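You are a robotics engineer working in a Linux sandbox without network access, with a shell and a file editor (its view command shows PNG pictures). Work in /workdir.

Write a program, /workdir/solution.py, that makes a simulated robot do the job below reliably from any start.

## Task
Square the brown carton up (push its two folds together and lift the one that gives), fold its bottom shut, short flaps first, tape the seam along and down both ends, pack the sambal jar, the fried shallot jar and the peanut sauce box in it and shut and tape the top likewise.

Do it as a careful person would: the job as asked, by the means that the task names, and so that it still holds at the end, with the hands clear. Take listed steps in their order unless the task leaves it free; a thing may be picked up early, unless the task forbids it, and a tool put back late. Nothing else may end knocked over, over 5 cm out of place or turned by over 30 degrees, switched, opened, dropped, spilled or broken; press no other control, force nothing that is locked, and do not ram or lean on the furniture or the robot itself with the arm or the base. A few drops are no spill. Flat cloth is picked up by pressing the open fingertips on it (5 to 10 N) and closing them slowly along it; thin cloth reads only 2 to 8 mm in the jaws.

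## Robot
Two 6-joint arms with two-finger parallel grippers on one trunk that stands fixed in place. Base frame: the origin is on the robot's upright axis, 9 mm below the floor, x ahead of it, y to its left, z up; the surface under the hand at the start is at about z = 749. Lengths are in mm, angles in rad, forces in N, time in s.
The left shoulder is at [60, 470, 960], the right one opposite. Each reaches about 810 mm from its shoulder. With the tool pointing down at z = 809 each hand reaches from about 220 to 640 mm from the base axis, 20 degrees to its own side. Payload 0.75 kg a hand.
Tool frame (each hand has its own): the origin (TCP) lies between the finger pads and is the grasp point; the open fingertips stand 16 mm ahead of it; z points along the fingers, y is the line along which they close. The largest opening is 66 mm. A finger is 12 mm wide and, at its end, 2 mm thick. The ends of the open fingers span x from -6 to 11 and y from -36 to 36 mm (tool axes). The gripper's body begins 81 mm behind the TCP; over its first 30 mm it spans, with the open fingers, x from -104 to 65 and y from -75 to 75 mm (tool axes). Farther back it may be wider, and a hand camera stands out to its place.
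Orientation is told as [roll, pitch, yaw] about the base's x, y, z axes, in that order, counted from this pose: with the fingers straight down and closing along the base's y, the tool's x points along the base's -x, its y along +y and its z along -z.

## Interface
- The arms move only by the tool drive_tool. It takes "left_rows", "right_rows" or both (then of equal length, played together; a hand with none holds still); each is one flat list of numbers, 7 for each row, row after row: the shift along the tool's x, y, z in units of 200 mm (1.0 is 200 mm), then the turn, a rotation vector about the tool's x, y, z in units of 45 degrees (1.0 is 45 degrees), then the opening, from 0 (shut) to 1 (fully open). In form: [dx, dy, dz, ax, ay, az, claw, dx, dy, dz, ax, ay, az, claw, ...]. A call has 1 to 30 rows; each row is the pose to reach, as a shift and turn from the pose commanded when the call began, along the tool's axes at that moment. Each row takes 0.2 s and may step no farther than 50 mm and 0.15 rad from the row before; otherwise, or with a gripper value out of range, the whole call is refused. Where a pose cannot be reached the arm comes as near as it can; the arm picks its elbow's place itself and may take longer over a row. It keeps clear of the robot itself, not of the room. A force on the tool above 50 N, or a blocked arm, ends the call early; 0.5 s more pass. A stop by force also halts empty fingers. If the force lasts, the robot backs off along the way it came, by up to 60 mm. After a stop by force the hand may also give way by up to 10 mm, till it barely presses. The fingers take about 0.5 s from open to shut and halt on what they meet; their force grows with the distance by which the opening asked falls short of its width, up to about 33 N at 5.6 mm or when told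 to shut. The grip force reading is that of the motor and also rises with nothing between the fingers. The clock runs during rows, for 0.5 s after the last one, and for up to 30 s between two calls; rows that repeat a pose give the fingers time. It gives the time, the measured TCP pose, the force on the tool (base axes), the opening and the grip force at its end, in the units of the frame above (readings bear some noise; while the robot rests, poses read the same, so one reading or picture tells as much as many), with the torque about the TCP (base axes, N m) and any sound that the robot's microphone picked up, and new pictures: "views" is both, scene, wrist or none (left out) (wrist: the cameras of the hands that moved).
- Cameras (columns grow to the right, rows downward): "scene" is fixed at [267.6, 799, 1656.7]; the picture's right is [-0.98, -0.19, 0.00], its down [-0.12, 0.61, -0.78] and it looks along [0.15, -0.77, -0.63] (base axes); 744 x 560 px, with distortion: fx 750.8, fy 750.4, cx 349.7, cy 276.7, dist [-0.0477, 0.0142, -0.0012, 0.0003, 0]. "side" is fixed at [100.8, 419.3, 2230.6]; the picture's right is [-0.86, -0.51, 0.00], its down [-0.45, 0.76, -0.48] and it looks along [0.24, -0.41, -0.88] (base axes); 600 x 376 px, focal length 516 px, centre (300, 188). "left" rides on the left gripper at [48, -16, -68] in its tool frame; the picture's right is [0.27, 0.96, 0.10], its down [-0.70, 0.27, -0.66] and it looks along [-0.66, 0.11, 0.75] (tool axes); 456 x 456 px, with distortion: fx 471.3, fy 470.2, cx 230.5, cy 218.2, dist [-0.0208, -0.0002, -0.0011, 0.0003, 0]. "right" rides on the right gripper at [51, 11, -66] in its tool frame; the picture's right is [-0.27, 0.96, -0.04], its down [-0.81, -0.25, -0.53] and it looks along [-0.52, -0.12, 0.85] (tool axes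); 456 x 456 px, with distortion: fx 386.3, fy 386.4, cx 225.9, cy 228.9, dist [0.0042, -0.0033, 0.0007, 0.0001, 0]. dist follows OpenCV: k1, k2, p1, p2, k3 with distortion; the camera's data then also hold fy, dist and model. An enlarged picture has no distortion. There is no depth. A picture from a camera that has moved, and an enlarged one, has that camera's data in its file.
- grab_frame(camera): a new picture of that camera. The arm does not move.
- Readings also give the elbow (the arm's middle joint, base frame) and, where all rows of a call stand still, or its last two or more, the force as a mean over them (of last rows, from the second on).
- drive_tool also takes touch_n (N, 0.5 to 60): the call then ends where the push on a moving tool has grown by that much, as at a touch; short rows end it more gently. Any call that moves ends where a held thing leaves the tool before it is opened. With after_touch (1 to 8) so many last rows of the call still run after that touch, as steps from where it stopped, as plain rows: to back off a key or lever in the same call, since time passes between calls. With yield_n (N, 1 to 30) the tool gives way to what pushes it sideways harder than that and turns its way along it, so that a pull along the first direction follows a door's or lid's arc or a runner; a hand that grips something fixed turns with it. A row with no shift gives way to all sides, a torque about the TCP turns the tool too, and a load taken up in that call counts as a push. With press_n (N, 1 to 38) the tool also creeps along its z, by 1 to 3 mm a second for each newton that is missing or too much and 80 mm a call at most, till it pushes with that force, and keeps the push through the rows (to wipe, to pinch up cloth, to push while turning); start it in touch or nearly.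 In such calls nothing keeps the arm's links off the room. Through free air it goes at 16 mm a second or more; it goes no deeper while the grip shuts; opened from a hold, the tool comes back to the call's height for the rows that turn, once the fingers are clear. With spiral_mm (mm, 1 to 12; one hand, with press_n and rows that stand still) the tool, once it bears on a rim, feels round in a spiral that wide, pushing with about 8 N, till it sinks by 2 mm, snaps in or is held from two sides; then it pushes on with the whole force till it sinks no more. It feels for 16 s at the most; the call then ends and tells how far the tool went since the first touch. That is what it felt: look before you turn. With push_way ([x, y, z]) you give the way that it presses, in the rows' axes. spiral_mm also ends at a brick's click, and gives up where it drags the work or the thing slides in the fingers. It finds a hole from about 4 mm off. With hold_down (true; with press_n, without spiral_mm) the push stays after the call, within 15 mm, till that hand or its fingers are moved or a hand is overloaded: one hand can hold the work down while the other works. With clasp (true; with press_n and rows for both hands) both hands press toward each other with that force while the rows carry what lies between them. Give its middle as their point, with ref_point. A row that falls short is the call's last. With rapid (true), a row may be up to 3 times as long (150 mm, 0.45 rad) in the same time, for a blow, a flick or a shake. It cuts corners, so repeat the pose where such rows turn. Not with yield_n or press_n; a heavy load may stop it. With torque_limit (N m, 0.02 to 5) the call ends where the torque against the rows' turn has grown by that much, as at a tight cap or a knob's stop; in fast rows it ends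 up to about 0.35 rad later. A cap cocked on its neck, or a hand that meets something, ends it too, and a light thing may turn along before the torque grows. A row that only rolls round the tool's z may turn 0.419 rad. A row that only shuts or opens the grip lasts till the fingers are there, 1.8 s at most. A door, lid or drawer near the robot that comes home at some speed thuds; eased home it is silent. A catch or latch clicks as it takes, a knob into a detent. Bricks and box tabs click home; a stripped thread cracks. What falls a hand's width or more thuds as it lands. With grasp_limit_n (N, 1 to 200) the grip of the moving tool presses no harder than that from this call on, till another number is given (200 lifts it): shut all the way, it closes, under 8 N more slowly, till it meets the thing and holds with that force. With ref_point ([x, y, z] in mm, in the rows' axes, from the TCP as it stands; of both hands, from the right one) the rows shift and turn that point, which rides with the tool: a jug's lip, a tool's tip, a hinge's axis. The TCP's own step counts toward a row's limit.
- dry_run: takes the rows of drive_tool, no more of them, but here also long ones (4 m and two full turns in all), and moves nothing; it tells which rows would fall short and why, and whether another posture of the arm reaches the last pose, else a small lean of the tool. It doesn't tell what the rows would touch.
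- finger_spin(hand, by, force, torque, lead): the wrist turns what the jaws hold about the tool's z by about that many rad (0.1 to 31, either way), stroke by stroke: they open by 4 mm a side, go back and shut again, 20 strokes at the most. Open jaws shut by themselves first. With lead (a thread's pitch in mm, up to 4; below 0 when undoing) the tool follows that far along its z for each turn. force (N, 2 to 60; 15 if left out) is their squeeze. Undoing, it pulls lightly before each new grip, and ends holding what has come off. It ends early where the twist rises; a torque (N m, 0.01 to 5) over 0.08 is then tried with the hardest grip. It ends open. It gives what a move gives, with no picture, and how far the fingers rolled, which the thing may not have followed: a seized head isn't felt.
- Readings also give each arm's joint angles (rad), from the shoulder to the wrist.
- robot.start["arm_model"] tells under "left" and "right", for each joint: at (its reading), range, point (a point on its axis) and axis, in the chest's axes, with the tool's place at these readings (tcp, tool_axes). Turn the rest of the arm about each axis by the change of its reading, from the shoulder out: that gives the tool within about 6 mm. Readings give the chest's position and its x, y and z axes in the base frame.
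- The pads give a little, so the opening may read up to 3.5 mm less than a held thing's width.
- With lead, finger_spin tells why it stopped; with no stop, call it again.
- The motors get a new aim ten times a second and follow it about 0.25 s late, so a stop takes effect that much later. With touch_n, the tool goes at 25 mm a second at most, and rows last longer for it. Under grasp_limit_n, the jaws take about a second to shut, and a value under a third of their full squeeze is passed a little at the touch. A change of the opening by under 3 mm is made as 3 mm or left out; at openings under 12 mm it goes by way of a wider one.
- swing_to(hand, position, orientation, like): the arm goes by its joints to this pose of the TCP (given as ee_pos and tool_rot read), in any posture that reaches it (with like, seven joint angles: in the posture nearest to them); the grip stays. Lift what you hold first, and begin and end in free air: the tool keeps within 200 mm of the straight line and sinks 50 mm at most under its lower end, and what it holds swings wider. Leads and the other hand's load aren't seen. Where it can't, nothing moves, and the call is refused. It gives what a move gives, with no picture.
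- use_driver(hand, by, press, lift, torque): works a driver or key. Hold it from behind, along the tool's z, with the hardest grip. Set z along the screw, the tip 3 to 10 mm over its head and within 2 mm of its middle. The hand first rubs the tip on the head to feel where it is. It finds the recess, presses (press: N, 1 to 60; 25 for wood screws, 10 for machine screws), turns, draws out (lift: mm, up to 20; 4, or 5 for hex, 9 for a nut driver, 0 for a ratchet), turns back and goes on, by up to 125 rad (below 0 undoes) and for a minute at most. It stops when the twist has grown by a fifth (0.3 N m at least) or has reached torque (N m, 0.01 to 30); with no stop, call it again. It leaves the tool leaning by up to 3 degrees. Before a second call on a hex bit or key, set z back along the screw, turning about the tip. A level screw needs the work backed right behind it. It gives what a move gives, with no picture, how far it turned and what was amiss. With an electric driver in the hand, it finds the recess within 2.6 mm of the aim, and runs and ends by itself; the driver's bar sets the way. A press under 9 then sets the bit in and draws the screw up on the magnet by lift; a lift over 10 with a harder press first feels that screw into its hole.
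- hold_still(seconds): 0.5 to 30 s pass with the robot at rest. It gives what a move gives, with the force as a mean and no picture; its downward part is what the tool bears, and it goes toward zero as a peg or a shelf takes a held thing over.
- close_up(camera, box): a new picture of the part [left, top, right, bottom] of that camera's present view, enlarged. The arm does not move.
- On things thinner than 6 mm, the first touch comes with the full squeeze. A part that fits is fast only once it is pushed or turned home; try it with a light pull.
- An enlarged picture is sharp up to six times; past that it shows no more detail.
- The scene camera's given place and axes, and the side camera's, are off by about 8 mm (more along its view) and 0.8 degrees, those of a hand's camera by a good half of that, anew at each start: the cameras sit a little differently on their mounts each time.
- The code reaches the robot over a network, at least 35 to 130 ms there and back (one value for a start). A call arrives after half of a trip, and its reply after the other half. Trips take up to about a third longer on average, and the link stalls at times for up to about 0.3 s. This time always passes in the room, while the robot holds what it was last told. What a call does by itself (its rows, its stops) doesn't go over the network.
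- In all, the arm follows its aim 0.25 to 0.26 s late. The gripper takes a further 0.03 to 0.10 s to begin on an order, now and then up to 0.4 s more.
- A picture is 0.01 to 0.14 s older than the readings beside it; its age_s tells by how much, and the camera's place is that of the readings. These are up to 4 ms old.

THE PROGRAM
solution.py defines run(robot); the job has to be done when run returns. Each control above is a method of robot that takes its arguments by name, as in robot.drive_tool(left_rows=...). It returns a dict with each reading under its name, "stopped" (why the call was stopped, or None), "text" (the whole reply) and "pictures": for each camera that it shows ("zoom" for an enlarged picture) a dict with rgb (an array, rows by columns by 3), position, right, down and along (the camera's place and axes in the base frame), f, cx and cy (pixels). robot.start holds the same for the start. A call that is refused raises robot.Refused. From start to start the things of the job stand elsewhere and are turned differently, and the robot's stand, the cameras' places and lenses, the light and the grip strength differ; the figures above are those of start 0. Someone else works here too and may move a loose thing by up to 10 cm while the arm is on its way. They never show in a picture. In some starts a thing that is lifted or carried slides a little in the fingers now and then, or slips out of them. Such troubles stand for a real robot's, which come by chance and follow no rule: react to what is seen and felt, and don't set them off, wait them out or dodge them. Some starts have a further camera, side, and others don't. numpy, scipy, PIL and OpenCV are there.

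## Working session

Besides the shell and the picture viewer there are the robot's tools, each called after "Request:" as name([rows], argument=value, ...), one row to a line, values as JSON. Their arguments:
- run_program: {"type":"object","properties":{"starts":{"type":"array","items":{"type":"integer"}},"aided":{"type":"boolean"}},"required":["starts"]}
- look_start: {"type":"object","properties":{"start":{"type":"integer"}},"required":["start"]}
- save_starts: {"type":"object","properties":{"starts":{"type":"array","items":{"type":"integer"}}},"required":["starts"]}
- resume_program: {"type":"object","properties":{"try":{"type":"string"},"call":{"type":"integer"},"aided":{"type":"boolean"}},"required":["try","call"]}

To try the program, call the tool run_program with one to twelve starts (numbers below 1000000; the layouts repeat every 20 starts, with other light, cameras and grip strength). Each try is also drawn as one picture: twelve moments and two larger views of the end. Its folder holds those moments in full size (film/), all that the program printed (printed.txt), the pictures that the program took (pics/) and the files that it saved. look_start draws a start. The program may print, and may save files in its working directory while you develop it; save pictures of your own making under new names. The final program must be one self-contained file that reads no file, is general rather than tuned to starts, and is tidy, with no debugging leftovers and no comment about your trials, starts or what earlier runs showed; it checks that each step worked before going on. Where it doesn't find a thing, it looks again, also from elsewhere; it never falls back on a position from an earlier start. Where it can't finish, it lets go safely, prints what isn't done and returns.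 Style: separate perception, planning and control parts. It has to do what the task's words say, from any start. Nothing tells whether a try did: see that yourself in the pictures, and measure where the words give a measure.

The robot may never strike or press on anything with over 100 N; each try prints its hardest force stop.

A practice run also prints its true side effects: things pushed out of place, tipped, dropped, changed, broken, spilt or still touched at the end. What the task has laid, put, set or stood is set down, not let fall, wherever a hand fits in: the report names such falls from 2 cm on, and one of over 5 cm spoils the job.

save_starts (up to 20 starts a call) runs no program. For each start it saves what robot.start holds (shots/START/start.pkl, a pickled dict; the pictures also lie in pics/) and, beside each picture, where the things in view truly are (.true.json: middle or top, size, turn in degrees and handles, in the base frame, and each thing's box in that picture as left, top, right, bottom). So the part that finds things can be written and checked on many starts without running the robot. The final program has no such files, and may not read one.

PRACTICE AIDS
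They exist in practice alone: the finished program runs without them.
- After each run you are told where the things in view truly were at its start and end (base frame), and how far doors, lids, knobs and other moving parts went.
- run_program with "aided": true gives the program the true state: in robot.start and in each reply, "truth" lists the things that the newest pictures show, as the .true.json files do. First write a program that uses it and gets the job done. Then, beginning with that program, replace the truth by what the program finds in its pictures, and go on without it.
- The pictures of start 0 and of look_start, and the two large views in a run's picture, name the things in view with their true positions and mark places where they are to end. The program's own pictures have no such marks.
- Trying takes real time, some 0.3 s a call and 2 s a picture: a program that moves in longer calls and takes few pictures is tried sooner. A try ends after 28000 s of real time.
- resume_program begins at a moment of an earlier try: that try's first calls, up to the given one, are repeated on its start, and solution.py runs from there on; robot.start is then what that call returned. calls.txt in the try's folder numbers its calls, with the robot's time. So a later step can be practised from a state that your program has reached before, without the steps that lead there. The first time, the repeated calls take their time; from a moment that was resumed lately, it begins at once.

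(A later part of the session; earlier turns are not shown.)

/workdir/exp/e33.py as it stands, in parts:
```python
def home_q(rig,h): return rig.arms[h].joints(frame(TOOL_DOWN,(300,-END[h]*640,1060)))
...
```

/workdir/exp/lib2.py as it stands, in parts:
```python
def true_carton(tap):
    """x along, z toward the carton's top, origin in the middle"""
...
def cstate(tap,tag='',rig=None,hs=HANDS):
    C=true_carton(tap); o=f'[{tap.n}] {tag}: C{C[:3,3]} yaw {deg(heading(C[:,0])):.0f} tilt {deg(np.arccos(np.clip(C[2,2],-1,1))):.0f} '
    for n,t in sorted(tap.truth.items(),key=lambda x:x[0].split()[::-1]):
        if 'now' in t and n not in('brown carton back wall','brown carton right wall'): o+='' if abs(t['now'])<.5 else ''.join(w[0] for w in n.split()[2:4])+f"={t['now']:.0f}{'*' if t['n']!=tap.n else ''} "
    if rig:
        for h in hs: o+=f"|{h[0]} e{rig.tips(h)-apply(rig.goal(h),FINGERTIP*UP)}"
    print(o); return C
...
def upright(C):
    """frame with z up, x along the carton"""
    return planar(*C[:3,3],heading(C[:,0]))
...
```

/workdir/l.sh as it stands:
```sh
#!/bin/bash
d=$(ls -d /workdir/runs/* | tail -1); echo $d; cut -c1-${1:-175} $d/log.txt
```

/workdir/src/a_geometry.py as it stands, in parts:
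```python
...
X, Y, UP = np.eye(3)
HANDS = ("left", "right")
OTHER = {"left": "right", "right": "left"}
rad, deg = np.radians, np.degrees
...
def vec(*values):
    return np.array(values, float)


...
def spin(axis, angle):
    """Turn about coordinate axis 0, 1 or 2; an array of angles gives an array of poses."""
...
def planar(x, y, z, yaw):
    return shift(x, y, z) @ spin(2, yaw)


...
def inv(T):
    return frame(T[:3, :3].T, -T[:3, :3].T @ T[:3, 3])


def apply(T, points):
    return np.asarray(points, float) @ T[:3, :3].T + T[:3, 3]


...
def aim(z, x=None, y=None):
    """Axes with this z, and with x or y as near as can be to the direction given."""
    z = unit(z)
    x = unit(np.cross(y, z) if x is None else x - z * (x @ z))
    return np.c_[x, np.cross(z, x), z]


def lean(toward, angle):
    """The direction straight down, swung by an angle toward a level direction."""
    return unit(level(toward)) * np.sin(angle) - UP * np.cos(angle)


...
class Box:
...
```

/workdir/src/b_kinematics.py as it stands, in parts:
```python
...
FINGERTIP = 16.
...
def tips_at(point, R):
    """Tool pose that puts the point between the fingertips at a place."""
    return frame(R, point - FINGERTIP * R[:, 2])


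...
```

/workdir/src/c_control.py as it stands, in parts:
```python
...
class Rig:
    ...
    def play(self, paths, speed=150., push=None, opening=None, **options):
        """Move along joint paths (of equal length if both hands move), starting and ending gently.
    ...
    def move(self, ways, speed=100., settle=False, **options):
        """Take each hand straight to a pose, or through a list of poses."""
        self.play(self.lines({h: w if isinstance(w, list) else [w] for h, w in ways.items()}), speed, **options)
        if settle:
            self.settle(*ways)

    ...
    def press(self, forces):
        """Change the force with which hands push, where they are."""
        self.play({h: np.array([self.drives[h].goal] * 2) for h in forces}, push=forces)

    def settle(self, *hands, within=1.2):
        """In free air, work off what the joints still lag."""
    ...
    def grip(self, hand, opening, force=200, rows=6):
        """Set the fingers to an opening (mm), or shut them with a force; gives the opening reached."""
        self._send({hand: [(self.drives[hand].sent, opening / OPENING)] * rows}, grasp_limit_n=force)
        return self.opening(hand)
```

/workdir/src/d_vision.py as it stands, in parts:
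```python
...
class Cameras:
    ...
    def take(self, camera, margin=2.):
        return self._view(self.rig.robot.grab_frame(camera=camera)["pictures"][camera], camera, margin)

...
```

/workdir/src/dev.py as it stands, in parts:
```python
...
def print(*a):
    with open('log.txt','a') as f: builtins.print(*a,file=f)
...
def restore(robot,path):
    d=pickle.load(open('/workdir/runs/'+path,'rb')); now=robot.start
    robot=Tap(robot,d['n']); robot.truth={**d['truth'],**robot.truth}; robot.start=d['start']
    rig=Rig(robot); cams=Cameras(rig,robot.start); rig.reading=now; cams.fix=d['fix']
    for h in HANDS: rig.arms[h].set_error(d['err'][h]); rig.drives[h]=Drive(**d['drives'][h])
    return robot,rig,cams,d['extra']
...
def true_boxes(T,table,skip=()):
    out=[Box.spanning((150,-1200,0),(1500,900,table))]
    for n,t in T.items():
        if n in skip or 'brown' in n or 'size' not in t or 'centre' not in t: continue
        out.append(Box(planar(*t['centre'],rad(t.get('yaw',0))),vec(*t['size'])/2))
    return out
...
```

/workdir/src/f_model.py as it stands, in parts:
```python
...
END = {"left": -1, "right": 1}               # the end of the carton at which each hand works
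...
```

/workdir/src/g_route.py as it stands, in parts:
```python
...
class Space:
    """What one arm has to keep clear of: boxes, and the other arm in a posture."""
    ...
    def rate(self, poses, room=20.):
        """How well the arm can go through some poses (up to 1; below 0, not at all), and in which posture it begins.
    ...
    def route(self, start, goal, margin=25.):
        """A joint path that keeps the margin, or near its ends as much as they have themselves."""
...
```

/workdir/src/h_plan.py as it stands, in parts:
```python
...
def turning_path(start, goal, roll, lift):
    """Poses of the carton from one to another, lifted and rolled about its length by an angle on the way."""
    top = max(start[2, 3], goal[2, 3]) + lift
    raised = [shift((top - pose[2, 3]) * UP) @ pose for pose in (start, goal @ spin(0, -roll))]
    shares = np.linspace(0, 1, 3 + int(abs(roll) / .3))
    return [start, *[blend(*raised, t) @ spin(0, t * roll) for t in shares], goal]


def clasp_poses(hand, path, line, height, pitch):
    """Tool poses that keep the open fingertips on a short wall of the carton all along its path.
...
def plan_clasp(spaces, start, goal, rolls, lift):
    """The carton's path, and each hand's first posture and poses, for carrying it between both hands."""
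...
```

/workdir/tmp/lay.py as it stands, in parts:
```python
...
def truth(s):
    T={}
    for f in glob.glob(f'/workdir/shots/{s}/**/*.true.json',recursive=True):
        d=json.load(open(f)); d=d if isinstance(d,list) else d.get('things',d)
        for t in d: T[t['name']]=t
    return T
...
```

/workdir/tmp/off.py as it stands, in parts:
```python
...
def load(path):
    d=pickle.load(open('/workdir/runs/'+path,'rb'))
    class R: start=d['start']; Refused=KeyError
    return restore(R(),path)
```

```bash
cd /workdir && cat src/dev.py exp/lib1.py exp/lib2.py exp/lib3.py
```

```text
# ---------------- development helpers ----------------
import pickle, time, sys, os
np.set_printoptions(precision=1, suppress=True, linewidth=200)
import builtins
def print(*a):
    with open('log.txt','a') as f: builtins.print(*a,file=f)
class Tap:
    """wraps the robot: counts calls, keeps the truth"""
    def __init__(s,robot,n=0):
        s._r=robot; s.n=n; s.truth={}; s.start=robot.start; s.Refused=robot.Refused; s._note(robot.start)
    def _note(s,r):
        for t in r.get('truth',[]): s.truth[t['name']]=dict(t,n=s.n)
        odd=[l for l in r['text'].split('\n') if not l.startswith(('left_','right_','chest','time','stops so far','taken')) and 'joints allow' not in l and 'times; it has' not in l and l!='heard: rip' and l]
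        if odd: print('  !!',s.n,odd)
    def __getattr__(s,name):
        f=getattr(s._r,name)
        def call(**kw):
            s.n+=1; r=f(**kw); s._note(r); return r
        return call
def state(tap,tag='',more=(),rig=None,hs=HANDS):
    T=tap.truth; o=f'[{tap.n}] {tag}: '
    for n in ('brown carton',)+tuple(more):
        c=T.get(n)
        if c: o+=f"{n.split()[-1]} {[int(x) for x in c['centre']]} yaw {c['yaw']:.0f} tilt {c.get('tilt')}{'*' if c['n']!=tap.n else ''} "
    for n,t in sorted(T.items(),key=lambda x:x[0].split()[::-1]):
        if 'now' in t: o+='' if abs(t['now'])<.5 else ''.join(w[0] for w in n.split()[2:])+f"={t['now']:.0f}{'*' if t['n']!=tap.n else ''} "
    if rig:
        for h in hs: o+=f"|{h[0]} e{rig.tips(h)-apply(rig.goal(h),FINGERTIP*UP)} F{[round(f) for f in rig.reading[h+'_wrist_force']]} o{rig.opening(h):.1f}"
    print(o)
def arms(rig,*hs):
    for h in hs or HANDS:
        T=rig.tool(h); G=rig.goal(h); r=rig.reading
        print('     ',h,'tip',rig.tips(h),'err',T[:3,3]-G[:3,3],'rerr',deg(logm(T[:3,:3]@G[:3,:3].T)),'F',r[h+'_wrist_force'],'open',r[h+'_opening'],r[h+'_finger_force'])
def true_blank(T):
    c=T['brown carton']; O=vec(*c['centre'][:2],c['centre'][2]-1.8); yaw=rad(c['yaw'])
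    O[2]=np.mean([O[2],c['foot_top_z'][0],c['foot_top_z'][1]-3.6])
    if 'brown carton back wall' in T and T['brown carton back wall']['n']==c['n'] and T['brown carton back wall']['now']>150: yaw=heading(vec(*T['brown carton back wall']['pivot'])-O)
    return planar(*(O+70*along(yaw)),yaw)
def save_view(v,name,points=(),scale=1):
    im=v.rgb[...,::-1].copy()
    if len(points): im[v.room==0]=im[v.room==0]*.7+np.array([60,0,0])
    if scale!=1: im=cv2.resize(im,None,fx=scale,fy=scale,interpolation=cv2.INTER_CUBIC)
    for P,col in zip(points,((255,0,0),(0,255,0),(0,0,255))):
        for a in (v.project(P)+.5)*scale-.5:
            if np.abs(a).max()<5000: cv2.circle(im,tuple(np.round(a).astype(int)),1,col,-1)
    cv2.imwrite(name+'.png',im)

UNKNOWN=[Box.spanning((150,-1200,0),(1500,900,850)),Box.spanning((620,-800,0),(1500,400,1040)),Box.spanning((700,-1200,0),(1500,900,2040))]
def dump(robot,rig,cams,**extra):
    d=dict(n=robot.n,start=robot.start,truth=robot.truth,err={h:rig.arms[h].error for h in HANDS},fix=cams.fix,drives={h:vars(rig.drives[h]) for h in HANDS},extra=extra)
    pickle.dump(d,open(f'state{robot.n}.pkl','wb')); print('STATE',robot.n)
def restore(robot,path):
    d=pickle.load(open('/workdir/runs/'+path,'rb')); now=robot.start
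    robot=Tap(robot,d['n']); robot.truth={**d['truth'],**robot.truth}; robot.start=d['start']
    rig=Rig(robot); cams=Cameras(rig,robot.start); rig.reading=now; cams.fix=d['fix']
    for h in HANDS: rig.arms[h].set_error(d['err'][h]); rig.drives[h]=Drive(**d['drives'][h])
    return robot,rig,cams,d['extra']
def prelude(robot):
    robot=Tap(robot); rig=Rig(robot); cams=Cameras(rig,robot.start)
    for h in HANDS: rig.restart(h)
    home={h:rig.arms[h].joints(frame(TOOL_DOWN,(300,s*640,1060))) for h,s in zip(HANDS,(1,-1))}
    def go(h,q): rig.play({h:Space(rig,h,UNKNOWN).route(rig.drives[h].goal,q)},220)
    for h in HANDS: go(h,home[h])
    cams.take('side'); tb=true_blank(robot.truth)
    views=[cams.enlarge(c,tb[:3,3],260) for c in cams.wide]; E=[]
    for h in HANDS:
        vp=viewpoints(cams,Space(rig,h,UNKNOWN),tb[:3,3],(330,560),60,steepest=-.55)
        for q in most_varied(vp,7,home[h]):
            go(h,q); E.append(np.r_[rig.tool(h)[:3,3]-rig.goal(h)[:3,3],deg(rig.joints(h)-q)]); views.append(cams.take(h,6))
        go(h,home[h])
    print('tracking mean',np.mean(E,0),'sd',np.std(E,0))
    pose,good=calibrate(cams,views,tb,vec(.3,.3,.3,.001)); print('calibrated',len(good),len(views))
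    cams.take('side'); dump(robot,rig,cams,blank=pose)
    return robot,rig,cams,dict(blank=pose)
def true_boxes(T,table,skip=()):
    out=[Box.spanning((150,-1200,0),(1500,900,table))]
    for n,t in T.items():
        if n in skip or 'brown' in n or 'size' not in t or 'centre' not in t: continue
        out.append(Box(planar(*t['centre'],rad(t.get('yaw',0))),vec(*t['size'])/2))
    return out
def goto(rig,h,T,boxes,speed=200):
    q=rig.arms[h].joints(T)
    if q is None: raise Trouble(f'{h} no IK')
    rig.play({h:Space(rig,h,boxes).route(rig.drives[h].goal,q)},speed)
GOODS=('fried shallot jar','sambal jar','peanut sauce box')
def down(yaw): return spin(2,yaw)[:3,:3]@TOOL_DOWN
def true_move(robot,rig,name,to,table,h='left',toyaw=0.):
    t=robot.truth[name]; top=t['foot_top_z'][1]; yaw=wrap(rad(t['yaw']),np.pi) if 'box' in name else 0.
    boxes=true_boxes(robot.truth,table); G=tips_at(vec(*t['centre'][:2],top-(22 if 'box' in name else 14)),down(yaw))
    goto(rig,h,shift(0,0,60)@G,boxes); rig.settle(h); rig.move({h:G},60); rig.grip(h,0,15); state(robot,'grip',(name,),rig,[h])
    P=frame(down(toyaw),(*to,G[2,3]+1))
    rig.move({h:[shift(0,0,110)@G,shift(0,0,110)@P,shift(0,0,15)@P]},150); rig.move({h:P},40); rig.grip(h,66); rig.move_by(h,90*UP); state(robot,'set',(name,))
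def drag(robot,rig,goal,table,h='right',at=vec(0,0,0),f=8):
    B=true_blank(robot.truth); rel=tips_at(at+10*UP,aim(-UP,y=-X))
    boxes=true_boxes(robot.truth,table); goto(rig,h,shift(0,0,40)@B@rel,boxes); rig.settle(h); rig.move({h:B@rel},40); rig.press({h:-f*UP}); state(robot,'pressed',rig=rig,hs=[h])
    rig.move({h:goal@rel},60); state(robot,'dragged',rig=rig,hs=[h]); rig.press({h:0*UP}); rig.move_by(h,60*UP); state(robot,'off')
ROLLER=vec(141.5,-49.5,29)
def gun_pose(centre,travel,alpha):
    z=np.cross(UP,travel); R=np.c_[-UP,-travel,z]@spin(2,-rad(alpha))[:3,:3]
    return frame(R,centre-R@ROLLER)
def gun_err(robot,rig,grasp,tag=''):
    g=robot.truth.get('red tape gun',dict(n=0,centre=(0,0,0),handles=[(0,0,0)],tilt=0)); G=rig.tool('right')@inv(grasp)
    print(f"   gun {tag}{'*' if g['n']!=robot.n else ''} centre",apply(inv(G),g['centre'])-[0,0,29],'handle',apply(inv(G),g['handles'][0])-[-93,-18.5,29],'tilt',g['tilt'],'open',rig.opening('right'),rig.reading['right_finger_force'],'M',rig.reading['right_moment'])
def take_gun(robot,rig,cams,table,x=-45,z=12,tilt=0):
    g=robot.truth['red tape gun']; G=planar(*g['centre'][:2],table,rad(g['yaw'])); h='right'
    grasp=tips_at(vec(x,-18,z),aim(lean(X,rad(tilt)),y=Y)); boxes=true_boxes(robot.truth,table)
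    goto(rig,h,shift(0,0,70)@G@grasp,boxes); rig.grip(h,45); rig.settle(h); rig.move({h:G@grasp},50); rig.grip(h,0,200); gun_err(robot,rig,grasp,'gripped')
    rig.drives[h].load=(.3,apply(inv(grasp),(25,0,29)))
    rig.move_by(h,100*UP,60); gun_err(robot,rig,grasp,'lifted'); state(robot,rig=rig,hs=[h])
    return G,grasp

def true_carton(tap):
    """x along, z toward the carton's top, origin in the middle"""
    T={k[13:]:t for k,t in tap.truth.items() if k.startswith('brown carton') and t['n']==tap.n}
    loc={'front':(0,71.8),'back':(0,-71.8),'left':(-101.8,0),'right':(101.8,0)}; P,Q=[],[]
    for k,t in T.items():
        w=k.split()
        if k=='': P.append((0,71.8,0)); Q.append(t['centre'])
        elif w[-1]=='wall': P.append((*loc[w[0]],0)); Q.append(t['centre'])
        elif w[-1]=='flap': P.append((*loc[w[0]],(48 if w[0] in('front','back') else 44.2)*(1 if w[1]=='top' else -1))); Q.append(t['pivot'])
    P,Q=np.array(P,float),np.array(Q,float); R=Rotation.align_vectors(Q-Q.mean(0),P-P.mean(0))[0].as_matrix()
    return frame(R,Q.mean(0)-R@P.mean(0))
def cstate(tap,tag='',rig=None,hs=HANDS):
    C=true_carton(tap); o=f'[{tap.n}] {tag}: C{C[:3,3]} yaw {deg(heading(C[:,0])):.0f} tilt {deg(np.arccos(np.clip(C[2,2],-1,1))):.0f} '
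    for n,t in sorted(tap.truth.items(),key=lambda x:x[0].split()[::-1]):
        if 'now' in t and n not in('brown carton back wall','brown carton right wall'): o+='' if abs(t['now'])<.5 else ''.join(w[0] for w in n.split()[2:4])+f"={t['now']:.0f}{'*' if t['n']!=tap.n else ''} "
    if rig:
        for h in hs: o+=f"|{h[0]} e{rig.tips(h)-apply(rig.goal(h),FINGERTIP*UP)}"
    print(o); return C
def touch_pose(point,n,t,rock):
    """open fingertips on a line t on a face with outward normal n, the hand rocked about t"""
    R=expm(rock*t)@aim(-n,y=t); return tips_at(point+n*6*abs(np.sin(rock)),R)
def snap(cams,name,C,r=230,cam='scene'):
    save_view(cams.enlarge(cam,C[:3,3],r),name); cams.take('side')
def upright(C):
    """frame with z up, x along the carton"""
    return planar(*C[:3,3],heading(C[:,0]))
def flap_point(U,out,angle,r,side=0.,off=0.):
    """point on the outer face of an upper flap; out = outward direction in U"""
    hinge=out*[101.8,71.8,0]+UP*(44.2 if abs(out[0])>.5 else 48); a=rad(angle)
    return apply(U,hinge+r*(UP*np.cos(a)-out*np.sin(a))+(1.8+off)*(out*np.cos(a)+UP*np.sin(a))+side*np.cross(UP,out))
SIDE={'left':-1,'right':1}
def straddle(U,s,f,P,roll,opening,pitch):
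    """lower fingertip at P=(u,w,z over long hinge); s end, f long flap"""
    p,r=rad(pitch),rad(roll); z=vec(-s*np.cos(p),0,-np.sin(p))
    d=np.cos(r)*f*Y+np.sin(r)*vec(-s*np.sin(p),0,np.cos(p))
    return U@tips_at(vec(s*P[0],f*P[1],48+P[2])+d*(opening/2+1),aim(z,y=s*d))
def short_arc(a,r):
    a=rad(a); return 100-r*np.sin(a)+5*np.cos(a),28,-3.8+r*np.cos(a)+5*np.sin(a)
def fold(robot,rig,cams,U,f,first,boxes,pic=False):
    u,w=U[:3,0],U[:3,1]
    def go(tag,keys,push,speed=40):
        rig.move({h:[straddle(U,SIDE[h],f,*k) for k in keys] for h in HANDS},speed,opening=keys[-1][2],push={h:-SIDE[h]*push[0]*u-f*push[1]*w-push[2]*UP for h in HANDS})
        cstate(robot,tag,rig,['right'])
        if pic and tag in pic: snap(cams,'f_'+tag,shift(0,0,50)@U,150,'side')
    if first:
        for h in HANDS:
            rig.grip(h,66); goto(rig,h,straddle(U,SIDE[h],f,(135,28,40),12,66,30),boxes)
        rig.settle(*HANDS)
        go('touch',[(short_arc(0,45),12,66,30)],(0,0,0))
        go('s20',[(short_arc(a,r),12,66,30) for a,r in((20,45),)],(3.5,0,1))
        go('s50',[(short_arc(a,r),12,66,30) for a,r in((35,43),(50,40))],(3,0,3.5))
        go('s100',[(short_arc(a,r),12,66,32) for a,r in((65,36),(80,30),(100,26))],(-1,0,9))
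    else:
        go('over',[((135,28,40),12,66,32)],(0,0,0),80); rig.settle(*HANDS)
        go('in',[((76,28,12),12,66,32)],(0,0,0)); go('s100',[(short_arc(100,26),12,66,32)],(0,0,9))
    go('l0',[((74,28,-4),43,66,32)],(0,0,10))
    go('l30',[((74,28,-4),66,56,32)],(0,0,11))
    go('l50',[((74,28,-4),78,42,32)],(0,0,11))
    go('l75',[((86,26,-1),85,18,32)],(0,0,11)); rig.wait(10)
    go('open',[((86,26,0),70,60,32)],(0,0,8))
    go('off',[((110,26,8),70,60,32),((160,20,25),60,66,32)],(0,0,0),60)
def yaw_to(robot,rig,cams,table,D,f=8,lift=15):
    C=true_carton(robot); U=upright(C); u=U[:3,0]; boxes=true_boxes(robot.truth,table)+[Box(C,vec(104,74,120))]
    def pose(h,U,off=0):
        s=SIDE[h]; rock=.5*wrap(heading(U[:,0])+np.pi/2)+rad(5); return U@touch_pose(s*(103.6+off)*X,s*X,s*UP,-s*rock)
    for h in HANDS:
        rig.grip(h,50); goto(rig,h,pose(h,U,35),boxes)
    rig.settle(*HANDS); rig.move({h:pose(h,U) for h in HANDS},40)
    rig.press({h:-f*SIDE[h]*u for h in HANDS}); up=shift(0,0,lift)
    for t in np.linspace(0,1,3):
        M=up@blend(U,D,t); rig.move({h:pose(h,M) for h in HANDS},60,push={h:-f*SIDE[h]*M[:3,0] for h in HANDS}); cstate(robot,'yaw',rig)
    rig.move({h:pose(h,D) for h in HANDS},40)
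    rig.press({h:0*u for h in HANDS}); rig.move({h:rig.goal(h)@shift(0,0,-40) for h in HANDS},60); cstate(robot,'off',rig)
def roller_at(s,leg=45):
    """roller centre (u,z) and outward normal, s mm along the tape"""
    R=12; q=R*np.pi/2; L=207.2
    if s<leg: return vec(103.6+R,0,51.6-leg+s),X
    s-=leg
    if s<q: n=vec(np.cos(s/R),0,np.sin(s/R)); return vec(103.6,0,51.6)+R*n,n
    s-=q
    if s<L: return vec(103.6-s,0,51.6+R),UP
    s-=L
    if s<q: n=vec(-np.sin(s/R),0,np.cos(s/R)); return vec(-103.6,0,51.6)+R*n,n
    return vec(-103.6-R,0,51.6-(s-q)),-X
def true_roller(robot,rig,grasp):
    g=robot.truth.get('red tape gun',dict(n=0,centre=(0,0,0),handles=[(0,0,0)],tilt=0)); G=rig.tool('right')@inv(grasp)
    if g['n']!=robot.n: return apply(G,ROLLER)*np.nan,0
    c=apply(inv(G),g['centre']); h=apply(inv(G),g['handles'][0]); d=c-h
    a=heading(d)-heading((93,18.5)); b=-np.arctan2(d[2],93)
    return apply(G,c+(spin(2,a)@spin(1,b))[:3,:3]@(ROLLER-[0,0,29])),deg([a,b])
def roll(robot,rig,U,grasp,ss,alpha,f,pull=0,off=0,speed=30,hs=()):
    P=[]; rig.drives['right'].point=apply(inv(grasp),ROLLER)
    for s,al in zip(ss,np.broadcast_to(alpha,len(ss))):
        c,n=roller_at(s); F=U[:3,:3]@(-f*n+pull*np.cross(n,Y)); G=gun_pose(apply(U,c+off*n),-U[:3,0],al)
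        P.append(G@shift(0,1.2*(F@G[:3,1]),0)@grasp)
    rig.move({'right':P},speed,push={'right':F}); C=cstate(robot,f's{s} a{al:.0f}',rig,hs)
    r,tw=true_roller(robot,rig,grasp); V=inv(upright(C))
    print('        want',c,'true',apply(V,r),'rigid',apply(V@rig.tool('right')@inv(grasp),ROLLER),'twist',tw,'rip' if 'heard: rip' in rig.reading['text'] else '')
GUN=np.r_[[(36+32*np.cos(a),9.5+32*np.sin(a),29,30) for a in np.arange(8)*np.pi/4],[(135,-42,z,20) for z in(14,44)],[(105,-28,z,22) for z in(14,44)],beads((-140,-18,29,20),(-30,-18,29,20),6)]
def goq(rig,h,T,near,boxes,speed=150):
    q=rig.arms[h].joints(T,near)
    if q is None: raise Trouble(f'{h} no IK')
    rig.play({h:Space(rig,h,boxes).route(rig.drives[h].goal,q)},speed); print('   joints off',deg(rig.joints(h)-q),deg(q))
FLIP=vec(0,0,1.5,-.5,-.7,0)
GRASP=tips_at(vec(-38,-18,22),aim(-UP,y=Y))
def rolled(G,a): return G@shift(0,0,2)@about(vec(36,63,0),-rad(a)*X)
def pick_gun(robot,rig,cams,G,boxes):
    h='right'; rig.grip(h,42); goto(rig,h,shift(0,0,70)@G@GRASP,boxes); rig.settle(h); rig.move({h:G@GRASP},50); rig.grip(h,0,200)
    rig.drives[h].load=(.4,apply(inv(GRASP),(25,0,29))); rig.drives[h].held=np.c_[apply(inv(GRASP),GUN[:,:3]),GUN[:,3]]
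    rig.move({h:[rolled(G,a)@GRASP for a in(0,20,40,60)]},80); cams.take('scene'); gun_err(robot,rig,GRASP,'rolled')
    up=shift(0,0,170)@rolled(G,90)@GRASP
    rig.move({h:[shift(0,0,60)@rolled(G,80)@GRASP,up@spin(2,rad(-60))]},100); gun_err(robot,rig,GRASP,'up'); print(deg(rig.joints(h)),(rig.tool(h)@inv(GRASP))[:3,0])
def steady_pose(U,uu=-70,z=0,w=58): return U@tips_at(vec(uu,w,51.6+z),aim(lean(along(rad(-50)),rad(60)),x=-UP))@spin(2,rad(270))
def gun_to(robot,rig,U,keys,F,speed=30):
    """keys: (u,z,alpha); F=(fu,fz)"""
    rig.drives['right'].point=apply(inv(GRASP),ROLLER)
    rig.move({'right':[gun_pose(apply(U,(a,0,z)),-U[:3,0],al)@GRASP for a,z,al in keys]},speed,push={'right':U[:3,:3]@vec(F[0],0,F[1])})
    C=true_carton(robot); r,tw=true_roller(robot,rig,GRASP); V=inv(upright(C))
    print(f'[{robot.n}]',keys[-1],F,'true',apply(V,r),'rigid',apply(V@rig.tool('right')@inv(GRASP),ROLLER),'twist',tw,'C',apply(inv(U),C[:3,3]),rig.reading.get('heard'),rig.opening('right'))
```

```bash
cd /workdir && ./l.sh 260
```

```text
/workdir/runs/046_start11
[280] start: C[417.5 -54.2 866.7] yaw -66 tilt 180 bb=90 fb=90 lb=90 rb=90 ft=1 lw=90 
planned 0.5150363445281982 [(array([ -45.1,   24.1,  130.5, -149.3,   41.9,  -14.1]), array([ 0., -1.,  0.])), (array([12.9, 47.9, 77. , 61.3, 84.8, 56.4]), array([-0.,  1.,  0.]))]
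[287] clasp: C[417.5 -53.3 866.8] yaw -66 tilt 180 bb=90 fb=90 lb=90 rb=90 ft=1 lw=90 |l e[ 0.3  1.  -2.6]|r e[-1.  -1.   1.8]
[288] up: C[417.1 -54.  866.9] yaw -66 tilt 180 bb=90 fb=90 lb=90 rb=90 ft=1 lw=90 |l e[-1.4 -0.5 -2.2]|r e[-0.3 -1.4  2.5]
[290] turned: C[525.8  17.5 866.7] yaw -98 tilt 180 bb=90 fb=90 lb=90 rb=90 bt=1 ft=1 lw=90 |l e[-19.3 -20.4   3.2]|r e[-20.4  19.5  -2.2]
[291] down: C[525.8  17.5 866.7] yaw -98 tilt 180 bb=90 fb=90 lb=90 rb=90 bt=1 ft=1 lw=90 |l e[-19.2 -20.4   4.2]|r e[-22.6  19.5  -0. ]
[293] off: C[525.8  17.5 866.7] yaw -98 tilt 180 bb=90 fb=90 lb=90 rb=90 bt=1 ft=1 lw=90 |l e[-0.3  0.3  0.6]|r e[ 0.5 -0.2  0.9]
STATE 293
[-44.5  30.2  72.7 -13.5  45.3  48.9]
  !! 297 ['right hand out of reach, approached as far as the arm can: row 14 (row 14: the arm would meet the other arm; short by 5.0 mm and 0.017 rad)']
```

View /workdir/runs/046_start11/film.png

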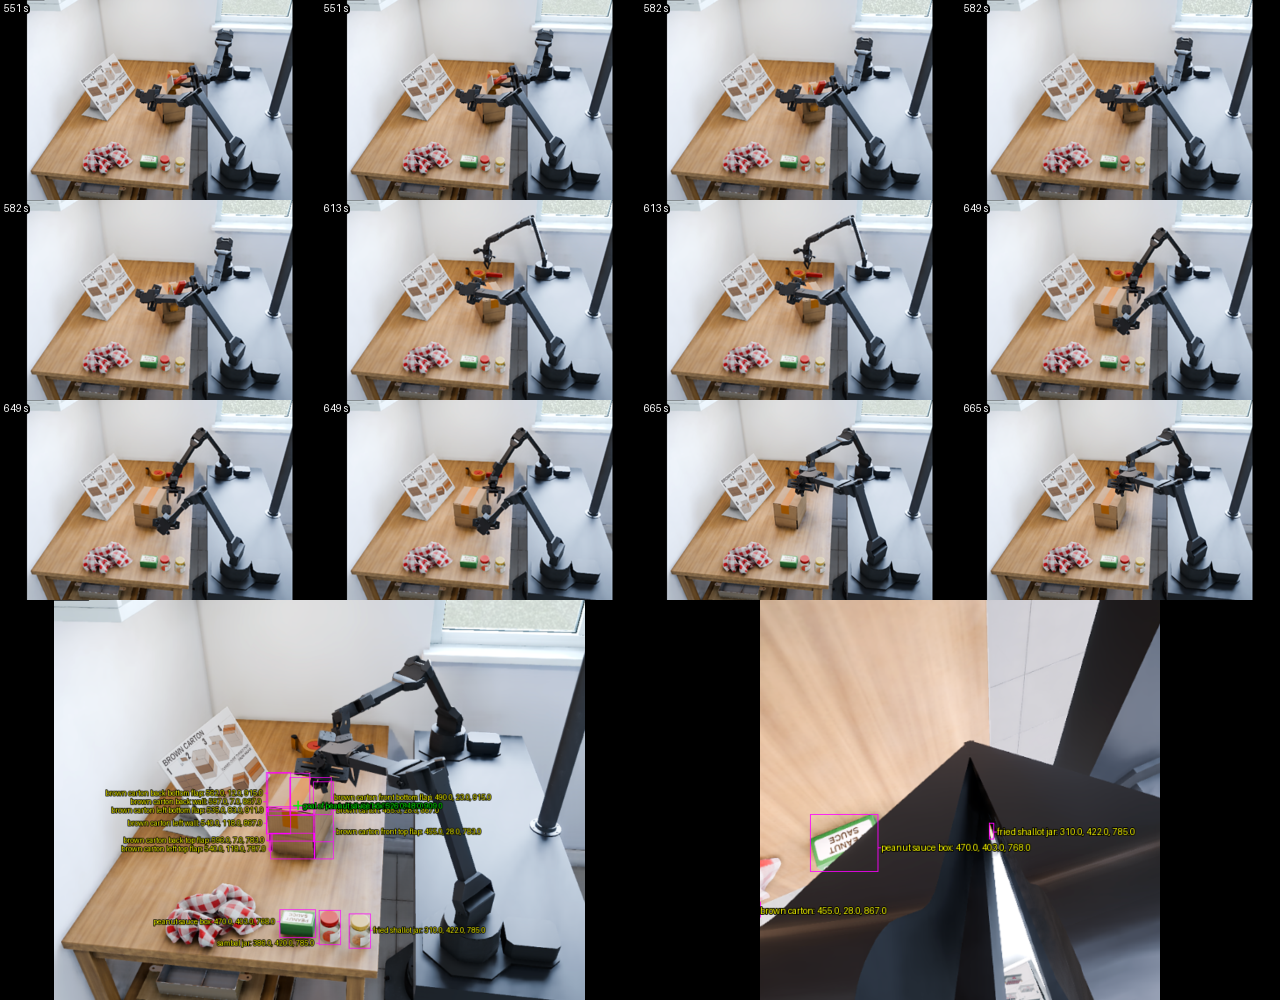

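```bash
cd /workdir && cat tmp/off.py; cat tmp/mock.py; tail -22 runs/046_start11/calls.txt | cut -c1-260; cat exp/e16.py; cat b.sh
```

```text
import pickle,os,numpy as np
os.makedirs('/tmp/mock',exist_ok=True); _p=print
exec(open('/workdir/solution.py').read()); print=_p
def load(path):
    d=pickle.load(open('/workdir/runs/'+path,'rb'))
    class R: start=d['start']; Refused=KeyError
    return restore(R(),path)
"""offline dry run of solution.py with a perfect robot: python3 tmp/mock.py"""
import sys,re,pickle,os,numpy as np
from scipy.spatial.transform import Rotation
src=open('/workdir/solution.py').read(); os.makedirs('/tmp/mock',exist_ok=True); os.chdir('/tmp/mock')
g={'__name__':'__main__'}; exec(compile(src,'solution.py','exec'),g)
d=pickle.load(open('/workdir/runs/'+re.findall(r"restore\(robot,'(.*?)'",src)[-1],'rb'))
Rig=g['Rig']; Rig.joints=lambda s,h: s.drives[h].goal if hasattr(s,'drives') else s.arms[h].read_joints(s.reading)
Rig.opening=lambda s,h: s.drives[h].claw*66 if hasattr(s,'drives') else 66.
class R:
    Refused=KeyError
    def __init__(s): s.start=dict(d['start'],stopped=None,text='',truth=list(d['truth'].values())); s.start['pictures']=dict(s.start['pictures'],zoom=s.start['pictures']['scene'])
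    def __getattr__(s,n): return lambda **k: s.start
last=[]; g['print']=lambda *a: last.append(a); g['dump']=lambda *a,**k:0; g['snap']=lambda *a,**k:0
try: g['run'](R()); print('mock ok')
except Exception as e:
    import traceback; print('MOCK FAIL',repr(e),str(last[-1:])[:80]); print([(f.lineno,src.split('\n')[f.lineno-1].strip()[:110]) for f in traceback.extract_tb(e.__traceback__)[1:3]])
277 621.5 s drive_tool
278 621.6 s grab_frame
279 621.8 s grab_frame
280 621.9 s grab_frame
281 624.5 s drive_tool
282 626.5 s drive_tool
283 628.6 s drive_tool
284 630.6 s drive_tool
285 631.7 s drive_tool
286 633.7 s drive_tool
287 635.2 s drive_tool
288 637.1 s drive_tool
289 641.4 s drive_tool
290 645.6 s drive_tool
291 648.9 s drive_tool
292 650.4 s drive_tool
293 652.1 s drive_tool
294 654.3 s drive_tool
295 657.7 s drive_tool
296 659.9 s drive_tool
297 663.6 s drive_tool
298 664.4 s swing_to
def run(robot):
    robot,rig,cams,x=restore(robot,'023_start11/state98.pkl'); table=x['blank'][2,3]; cams.take('side')
    C=cstate(robot,'start'); u=C[:3,0]
    boxes=true_boxes(robot.truth,table)+[Box(C,vec(104,74,120))]
    side={'left':-1,'right':1}
    def pose(h,C,rock,off=0):
        s=side[h]; return C@touch_pose(s*(103.6+off)*X,s*X,-s*UP,rad(rock))
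    for h in HANDS:
        print(pose(h,C,15)[:3].round(2).tolist())
        rig.grip(h,50); goto(rig,h,pose(h,C,15,35),boxes)
    rig.settle(*HANDS); rig.move({h:pose(h,C,15) for h in HANDS},40); cstate(robot,'touch',rig)
    rig.press({h:-7*side[h]*u for h in HANDS}); cstate(robot,'clasp',rig)
    H=shift(0,0,85)@C; rig.move({h:pose(h,H,15) for h in HANDS},60); cstate(robot,'lifted',rig)
    ts=np.linspace(0,1,7)[1:]
    rig.move({h:[pose(h,H@spin(0,-t*np.pi/2),15-30*t) for t in ts] for h in HANDS},80); cstate(robot,'turned',rig); snap(cams,'a0',H)
    D=H@spin(0,-np.pi/2); D[2,3]=table+119
    rig.move({h:pose(h,D,-15) for h in HANDS},40); cstate(robot,'down',rig)
    rig.press({h:0*u for h in HANDS}); rig.move({h:pose(h,D,-15,50) for h in HANDS},60); cstate(robot,'off',rig); snap(cams,'a1',D); dump(robot,rig,cams,**x)
#!/bin/bash
cd /workdir; ./mk.sh src/a_geometry.py src/b_kinematics.py src/c_control.py src/f_model.py src/d_vision.py src/e_calib.py src/g_route.py src/h_plan.py src/dev.py "$@"
```

```bash
cd /workdir && cat > tmp/t2.py <<'E'
exec(open('/workdir/tmp/off.py').read())
robot,rig,cams,x=load('045_start11/state279.pkl'); table=x['blank'][2,3]
robot.truth.pop('red tape gun')
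for t in robot.truth.values(): t['n']=robot.n
C=true_carton(robot); print(C); U=upright(C); F=planar(420,20,table+50,rad(-90))
boxes=true_boxes(robot.truth,table)
path,Q,P=plan_clasp({h:Space(rig,h,boxes,other=home_q(rig,OTHER[h]),opening=50) for h in HANDS},U,F@spin(0,np.pi),(np.pi,-np.pi),40)
np.set_printoptions(precision=2)
for h in HANDS:
    for p in P[h][:5]: print(h,apply(inv(U)@p,FINGERTIP*UP),(inv(U)@p)[:3,2],(inv(U)@p)[:3,0])
E
python3 tmp/t2.py
```

```text
[[   0.3   -0.3   -0.9  425.9]
 [  -0.4    0.8   -0.4 -115.4]
 [   0.9    0.5    0.1  782.4]
 [   0.     0.     0.     1. ]]Traceback (most recent call last):
  File "/workdir/tmp/t2.py", line 7, in <module>
    path,Q,P=plan_clasp({h:Space(rig,h,boxes,other=home_q(rig,OTHER[h]),opening=50) for h in HANDS},U,F@spin(0,np.pi),(np.pi,-np.pi),40)
             ~~~~~~~~~~^^^^^^^^^^^^^^^^^^^^^^^^^^^^^^^^^^^^^^^^^^^^^^^^^^^^^^^^^^^^^^^^^^^^^^^^^^^^^^^^^^^^^^^^^^^^^^^^^^^^^^^^^^^^^^^^^
  File "<string>", line 1110, in plan_clasp
Trouble: the carton is out of reach of both hands
```

```bash
cd /workdir && sed -i 's/^for t in robot.truth.values.*$//; s/^C=true_carton(robot); print(C); U=upright(C)/U=planar(417.5,-54.2,866.7,rad(-66))/' tmp/t2.py && python3 tmp/t2.py; ls runs/046_start11/film
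```

```text
00_551s.png
01_551s.png
02_582s.png
03_582s.png
04_582s.png
05_613s.png
06_613s.png
07_649s.png
08_649s.png
09_649s.png
10_665s.png
11_665s.pngTraceback (most recent call last):
  File "/workdir/tmp/t2.py", line 7, in <module>
    path,Q,P=plan_clasp({h:Space(rig,h,boxes,other=home_q(rig,OTHER[h]),opening=50) for h in HANDS},U,F@spin(0,np.pi),(np.pi,-np.pi),40)
             ~~~~~~~~~~^^^^^^^^^^^^^^^^^^^^^^^^^^^^^^^^^^^^^^^^^^^^^^^^^^^^^^^^^^^^^^^^^^^^^^^^^^^^^^^^^^^^^^^^^^^^^^^^^^^^^^^^^^^^^^^^^
  File "<string>", line 1110, in plan_clasp
Trouble: the carton is out of reach of both hands
```

```bash
cd /workdir && cat > tmp/t2.py <<'E'
exec(open('/workdir/tmp/off.py').read())
robot,rig,cams,x=load('046_start11/state293.pkl'); table=x['blank'][2,3]
for n,t in robot.truth.items():
    if 'brown' not in n: print(n,t['n'],t.get('centre'),t.get('size'))
robot.truth.pop('red tape gun',0)
U=planar(417.5,-54.2,866.7,rad(-66)); F=planar(420,20,table+50,rad(-90))
boxes=true_boxes(robot.truth,table)
sp={h:Space(rig,h,boxes,other=home_q(rig,OTHER[h]),opening=50) for h in HANDS}
np.set_printoptions(precision=2)
for roll in (np.pi,-np.pi):
  path=turning_path(U,F@spin(0,np.pi),roll,40)
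  for line,height in ((Y,-16),(UP,0)):
    for h in HANDS:
      for sign,pitch in itertools.product((1,-1),rad([24,14])):
        poses=clasp_poses(h,path,sign*line,height,pitch); r=sp[h].rate(poses)
        if r[0]>-9: print(round(roll),line,h,sign,round(deg(pitch)),round(r[0],2),[apply(inv(U)@p,FINGERTIP*UP) for p in poses[:2]],(inv(U)@poses[0])[:3,2])
E
python3 tmp/t2.py
```

```text
sambal jar 293 [391.0, 219.0, 785.0] [53.0, 53.0, 74.0]
fried shallot jar 293 [372.0, 146.0, 785.0] [53.0, 53.0, 74.0]
peanut sauce box 293 [507.0, 186.0, 768.0] [84.0, 50.0, 41.0]
checked tea towel 102 [696.0, 407.0, 770.0] None
carton leaflet 201 [848.0, -139.0, 880.0] [420.0, 193.0, 265.0]
3 [0. 1. 0.] left 1 24 -0.42 [array([-106.05,    0.  ,  -16.  ]), array([-106.05,    0.  ,   24.  ])] [ 0.91  0.   -0.41]
3 [0. 1. 0.] left 1 14 -0.56 [array([-105.06,   -0.  ,  -16.  ]), array([-105.06,   -0.  ,   24.  ])] [ 0.97 -0.   -0.24]
3 [0. 1. 0.] left -1 24 -1.06 [array([-106.05,    0.  ,  -16.  ]), array([-106.05,    0.  ,   24.  ])] [ 0.91  0.   -0.41]
3 [0. 1. 0.] left -1 14 -1.09 [array([-105.06,   -0.  ,  -16.  ]), array([-105.06,   -0.  ,   24.  ])] [ 0.97 -0.   -0.24]
3 [0. 1. 0.] right 1 24 1 [array([106.22,  -0.  , -16.  ]), array([106.22,  -0.  ,  24.  ])] [-0.9  -0.   -0.44]
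3 [0. 1. 0.] right 1 14 0.99 [array([105.17,   0.  , -16.  ]), array([105.17,   0.  ,  24.  ])] [-0.97  0.   -0.26]
3 [0. 1. 0.] right -1 24 0.41 [array([106.22,  -0.  , -16.  ]), array([106.22,  -0.  ,  24.  ])] [-0.9  -0.   -0.44]
3 [0. 1. 0.] right -1 14 -0.54 [array([105.17,   0.  , -16.  ]), array([105.17,   0.  ,  24.  ])] [-0.97  0.   -0.26]
3 [0. 0. 1.] left 1 24 -1.73 [array([-104.16,    0.  ,    0.  ]), array([-104.16,    0.  ,   40.  ])] [ 1.   -0.09  0.  ]
3 [0. 0. 1.] left 1 14 -1.73 [array([-104.16,    0.  ,    0.  ]), array([-104.16,    0.  ,   40.  ])] [ 1.   -0.09  0.  ]
3 [0. 0. 1.] left -1 24 -1.21 [array([-104.16,    0.  ,    0.  ]), array([-104.16,    0.  ,   40.  ])] [ 1.   -0.09  0.  ]
3 [0. 0. 1.] left -1 14 -1.21 [array([-104.16,    0.  ,    0.  ]), array([-104.16,    0.  ,   40.  ])] [ 1.   -0.09  0.  ]
3 [0. 0. 1.] right 1 24 -0.98 [array([105.98,  -0.  ,   0.  ]), array([105.98,  -0.  ,  40.  ])] [-0.92  0.4   0.  ]
3 [0. 0. 1.] right 1 14 -0.98 [array([105.98,  -0.  ,   0.  ]), array([105.98,  -0.  ,  40.  ])] [-0.92  0.4   0.  ]
3 [0. 0. 1.] right -1 24 -1.4 [array([105.98,  -0.  ,   0.  ]), array([105.98,  -0.  ,  40.  ])] [-0.92  0.4   0.  ]
3 [0. 0. 1.] right -1 14 -1.4 [array([105.98,  -0.  ,   0.  ]), array([105.98,  -0.  ,  40.  ])] [-0.92  0.4   0.  ]
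-3 [0. 1. 0.] left 1 24 -0.6 [array([-106.05,    0.  ,  -16.  ]), array([-106.05,    0.  ,   24.  ])] [ 0.91  0.   -0.41]
-3 [0. 1. 0.] left 1 14 -0.8 [array([-105.06,   -0.  ,  -16.  ]), array([-105.06,   -0.  ,   24.  ])] [ 0.97 -0.   -0.24]
-3 [0. 1. 0.] left -1 24 -0.74 [array([-106.05,    0.  ,  -16.  ]), array([-106.05,    0.  ,   24.  ])] [ 0.91  0.   -0.41]
-3 [0. 1. 0.] left -1 14 -0.77 [array([-105.06,   -0.  ,  -16.  ]), array([-105.06,   -0.  ,   24.  ])] [ 0.97 -0.   -0.24]
-3 [0. 1. 0.] right 1 24 0.49 [array([106.22,  -0.  , -16.  ]), array([106.22,  -0.  ,  24.  ])] [-0.9  -0.   -0.44]
-3 [0. 1. 0.] right 1 14 0.52 [array([105.17,   0.  , -16.  ]), array([105.17,   0.  ,  24.  ])] [-0.97  0.   -0.26]
-3 [0. 1. 0.] right -1 24 0.58 [array([106.22,  -0.  , -16.  ]), array([106.22,  -0.  ,  24.  ])] [-0.9  -0.   -0.44]
-3 [0. 1. 0.] right -1 14 -0.77 [array([105.17,   0.  , -16.  ]), array([105.17,   0.  ,  24.  ])] [-0.97  0.   -0.26]
-3 [0. 0. 1.] left 1 24 -1.21 [array([-104.16,    0.  ,    0.  ]), array([-104.16,    0.  ,   40.  ])] [ 1.   -0.09  0.  ]
-3 [0. 0. 1.] left 1 14 -1.21 [array([-104.16,    0.  ,    0.  ]), array([-104.16,    0.  ,   40.  ])] [ 1.   -0.09  0.  ]
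-3 [0. 0. 1.] left -1 24 -1.73 [array([-104.16,    0.  ,    0.  ]), array([-104.16,    0.  ,   40.  ])] [ 1.   -0.09  0.  ]
-3 [0. 0. 1.] left -1 14 -1.73 [array([-104.16,    0.  ,    0.  ]), array([-104.16,    0.  ,   40.  ])] [ 1.   -0.09  0.  ]
-3 [0. 0. 1.] right 1 24 -1.4 [array([105.98,  -0.  ,   0.  ]), array([105.98,  -0.  ,  40.  ])] [-0.92  0.4   0.  ]
-3 [0. 0. 1.] right 1 14 -1.4 [array([105.98,  -0.  ,   0.  ]), array([105.98,  -0.  ,  40.  ])] [-0.92  0.4   0.  ]
-3 [0. 0. 1.] right -1 24 -0.98 [array([105.98,  -0.  ,   0.  ]), array([105.98,  -0.  ,  40.  ])] [-0.92  0.4   0.  ]
-3 [0. 0. 1.] right -1 14 -0.98 [array([105.98,  -0.  ,   0.  ]), array([105.98,  -0.  ,  40.  ])] [-0.92  0.4   0.  ]
```

```bash
cd /workdir && cat > exp/e34.py <<'E'
def run(robot):
    robot,rig,cams,x=restore(robot,'045_start11/state279.pkl'); table=x['blank'][2,3]; cams.take('side'); robot.truth.pop('red tape gun')
    first=True
    for op,hz,pitch,f in((50,-16,24,8),(50,-30,24,8),(50,-30,10,8),(50,-30,24,13),(50,10,10,8)):
        U=upright(cstate(robot,f'start {op,hz,pitch,f}')); boxes=true_boxes(robot.truth,table)+[Box(U,vec(104,74,120))]
        def pose(h,off=0,dz=0):
            s=END[h]; return U@tips_at(vec(s*(103.6+off+6*np.sin(rad(pitch))),0,hz+dz),aim(lean(-s*X,rad(90-pitch)),y=Y))
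        for h in HANDS:
            rig.grip(h,op)
            if first:
                q=Space(rig,h,boxes).rate([pose(h,35),pose(h,30)])[1]; rig.play({h:Space(rig,h,boxes).route(rig.drives[h].goal,q)},200)
        first=False
        rig.move({h:pose(h,25) for h in HANDS},60); rig.settle(*HANDS); rig.move({h:pose(h) for h in HANDS},40); cstate(robot,'touch',rig)
        F0={h:vec(*rig.reading[h+'_wrist_force']) for h in HANDS}
        rig.press({h:-f*END[h]*U[:3,0] for h in HANDS}); cstate(robot,'clasp',rig); print('    ',[U[:3,:3].T@(rig.reading[h+'_wrist_force']-F0[h]) for h in HANDS])
        for dz in(6,20,0):
            rig.move({h:pose(h,0,dz) for h in HANDS},40); cstate(robot,f'dz {dz}',rig)
        rig.press({h:0*X for h in HANDS}); rig.move({h:pose(h,25) for h in HANDS},60)
E
./b.sh exp/lib1.py exp/lib2.py exp/lib3.py exp/e34.py && python3 tmp/mock.py
```

```text
mock ok
```

Request:
resume_program(try="045_start11", call=279, aided=true)

```text
start 11: the program ran to its end; ended at 723 s after 62 calls; force stops 0; side effects: none; picture: runs/047_start11/film.png
truly, at the start (base frame, mm): brown carton middle [401.0, -71.0, 749.0], turned -68.0 degrees; sambal jar middle [391.0, 219.0, 785.0], turned -80.0 degrees; brown carton inside top [362.0, -87.0, 821.0], turned -68.0 degrees; fried shallot jar middle [372.0, 146.0, 785.0], turned -81.0 degrees; peanut sauce box middle [507.0, 186.0, 768.0], turned 49.0 degrees; brown carton left bottom flap middle [316.0, -73.0, 756.0], turned to 0.0 degrees (shut 90.0, open 0.0); brown carton front bottom flap middle [324.0, -102.0, 749.0], turned to 0.0 degrees (shut 90.0, open 0.0); brown carton left top flap middle [464.0, -13.0, 756.0], turned to 0.0 degrees (shut 90.0, open 0.0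); brown carton left wall middle [390.0, -43.0, 756.0], turned to 2.0 degrees (shut 90.0, open 0.0); brown carton back bottom flap middle [376.0, -232.0, 758.0], turned to 0.0 degrees (shut 90.0, open 0.0); brown carton front top flap middle [479.0, -40.0, 749.0], turned to 0.0 degrees (shut 90.0, open 0.0); brown carton back wall middle [453.0, -201.0, 758.0], turned to 178.0 degrees (shut 90.0, open 0.0); brown carton back top flap middle [531.0, -170.0, 758.0], turned to 0.0 degrees (shut 90.0, open 0.0)
truly, at the end (base frame, mm): brown carton middle [348.0, -73.0, 867.0], turned -65.0 degrees; sambal jar middle [386.0, 420.0, 785.0], turned -80.0 degrees; brown carton inside top [414.0, -44.0, 909.0], turned -65.0 degrees; fried shallot jar middle [310.0, 422.0, 785.0], turned -81.0 degrees; peanut sauce box middle [470.0, 403.0, 768.0], turned 0.0 degrees; brown carton left wall middle [372.0, 49.0, 867.0], turned to 89.8 degrees (shut 90.0, open 0.0); brown carton right wall middle [456.0, -136.0, 867.0], turned to 89.8 degrees (shut 90.0, open 0.0); brown carton left bottom flap middle [386.0, 17.0, 911.0], turned to 89.8 degrees (shut 90.0, open 0.0); brown carton right bottom flap middle [441.0, -104.0, 911.0], turned to 89.8 degrees (shut 90.0, open 0.0); brown carton right top flap middle [456.0, -136.0, 787.0], turned to 0.0 degrees (shut 90.0, open 0.0); brown carton left top flap middle [372.0, 49.0, 787.0], turned to -0.0 degrees (shut 90.0, open 0.0); brown carton front bottom flap middle [381.0, -59.0, 915.0], turned to 90.1 degrees (shut 90.0, open 0.0); brown carton back bottom flap middle [447.0, -29.0, 915.0], turned to 90.1 degrees (shut 90.0, open 0.0); brown carton back wall middle [479.0, -14.0, 867.0], turned to 90.2 degrees (shut 90.0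, open 0.0); brown carton front top flap middle [348.0, -73.0, 783.0], turned to -0.1 degrees (shut 90.0, open 0.0); brown carton back top flap middle [479.0, -14.0, 783.0], turned to 0.2 degrees (shut 90.0, open 0.0)
truly, parts that move: brown carton left bottom flap turns from 90 (shut) to 0 (open) degrees: 0 at the start, 0 to 89.9 on the way, 89.8 at the end; brown carton front bottom flap turns from 90 (shut) to 0 (open) degrees: 0 at the start, 0 to 90.2 on the way, 90.1 at the end; brown carton left top flap turns from 90 (shut) to 0 (open) degrees: 0 at the start, 0 to 0 on the way, -0 at the end; brown carton left wall turns from 90 (shut) to 0 (open) degrees: 2 at the start, 2 to 89.9 on the way, 89.8 at the end; brown carton back bottom flap turns from 90 (shut) to 0 (open) degrees: 0 at the start, 0 to 90.2 on the way, 90.1 at the end; brown carton front top flap turns from 90 (shut) to 0 (open) degrees: 0 at the start, -0.1 to 0.9 on the way, -0.1 at the end; brown carton back wall turns from 90 (shut) to 0 (open) degrees: 178 at the start, 90.1 to 178 on the way, 90.2 at the end; brown carton back top flap turns from 90 (shut) to 0 (open) degrees: 0 at the start, 0 to 0.3 on the way, 0.2 at the end
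```

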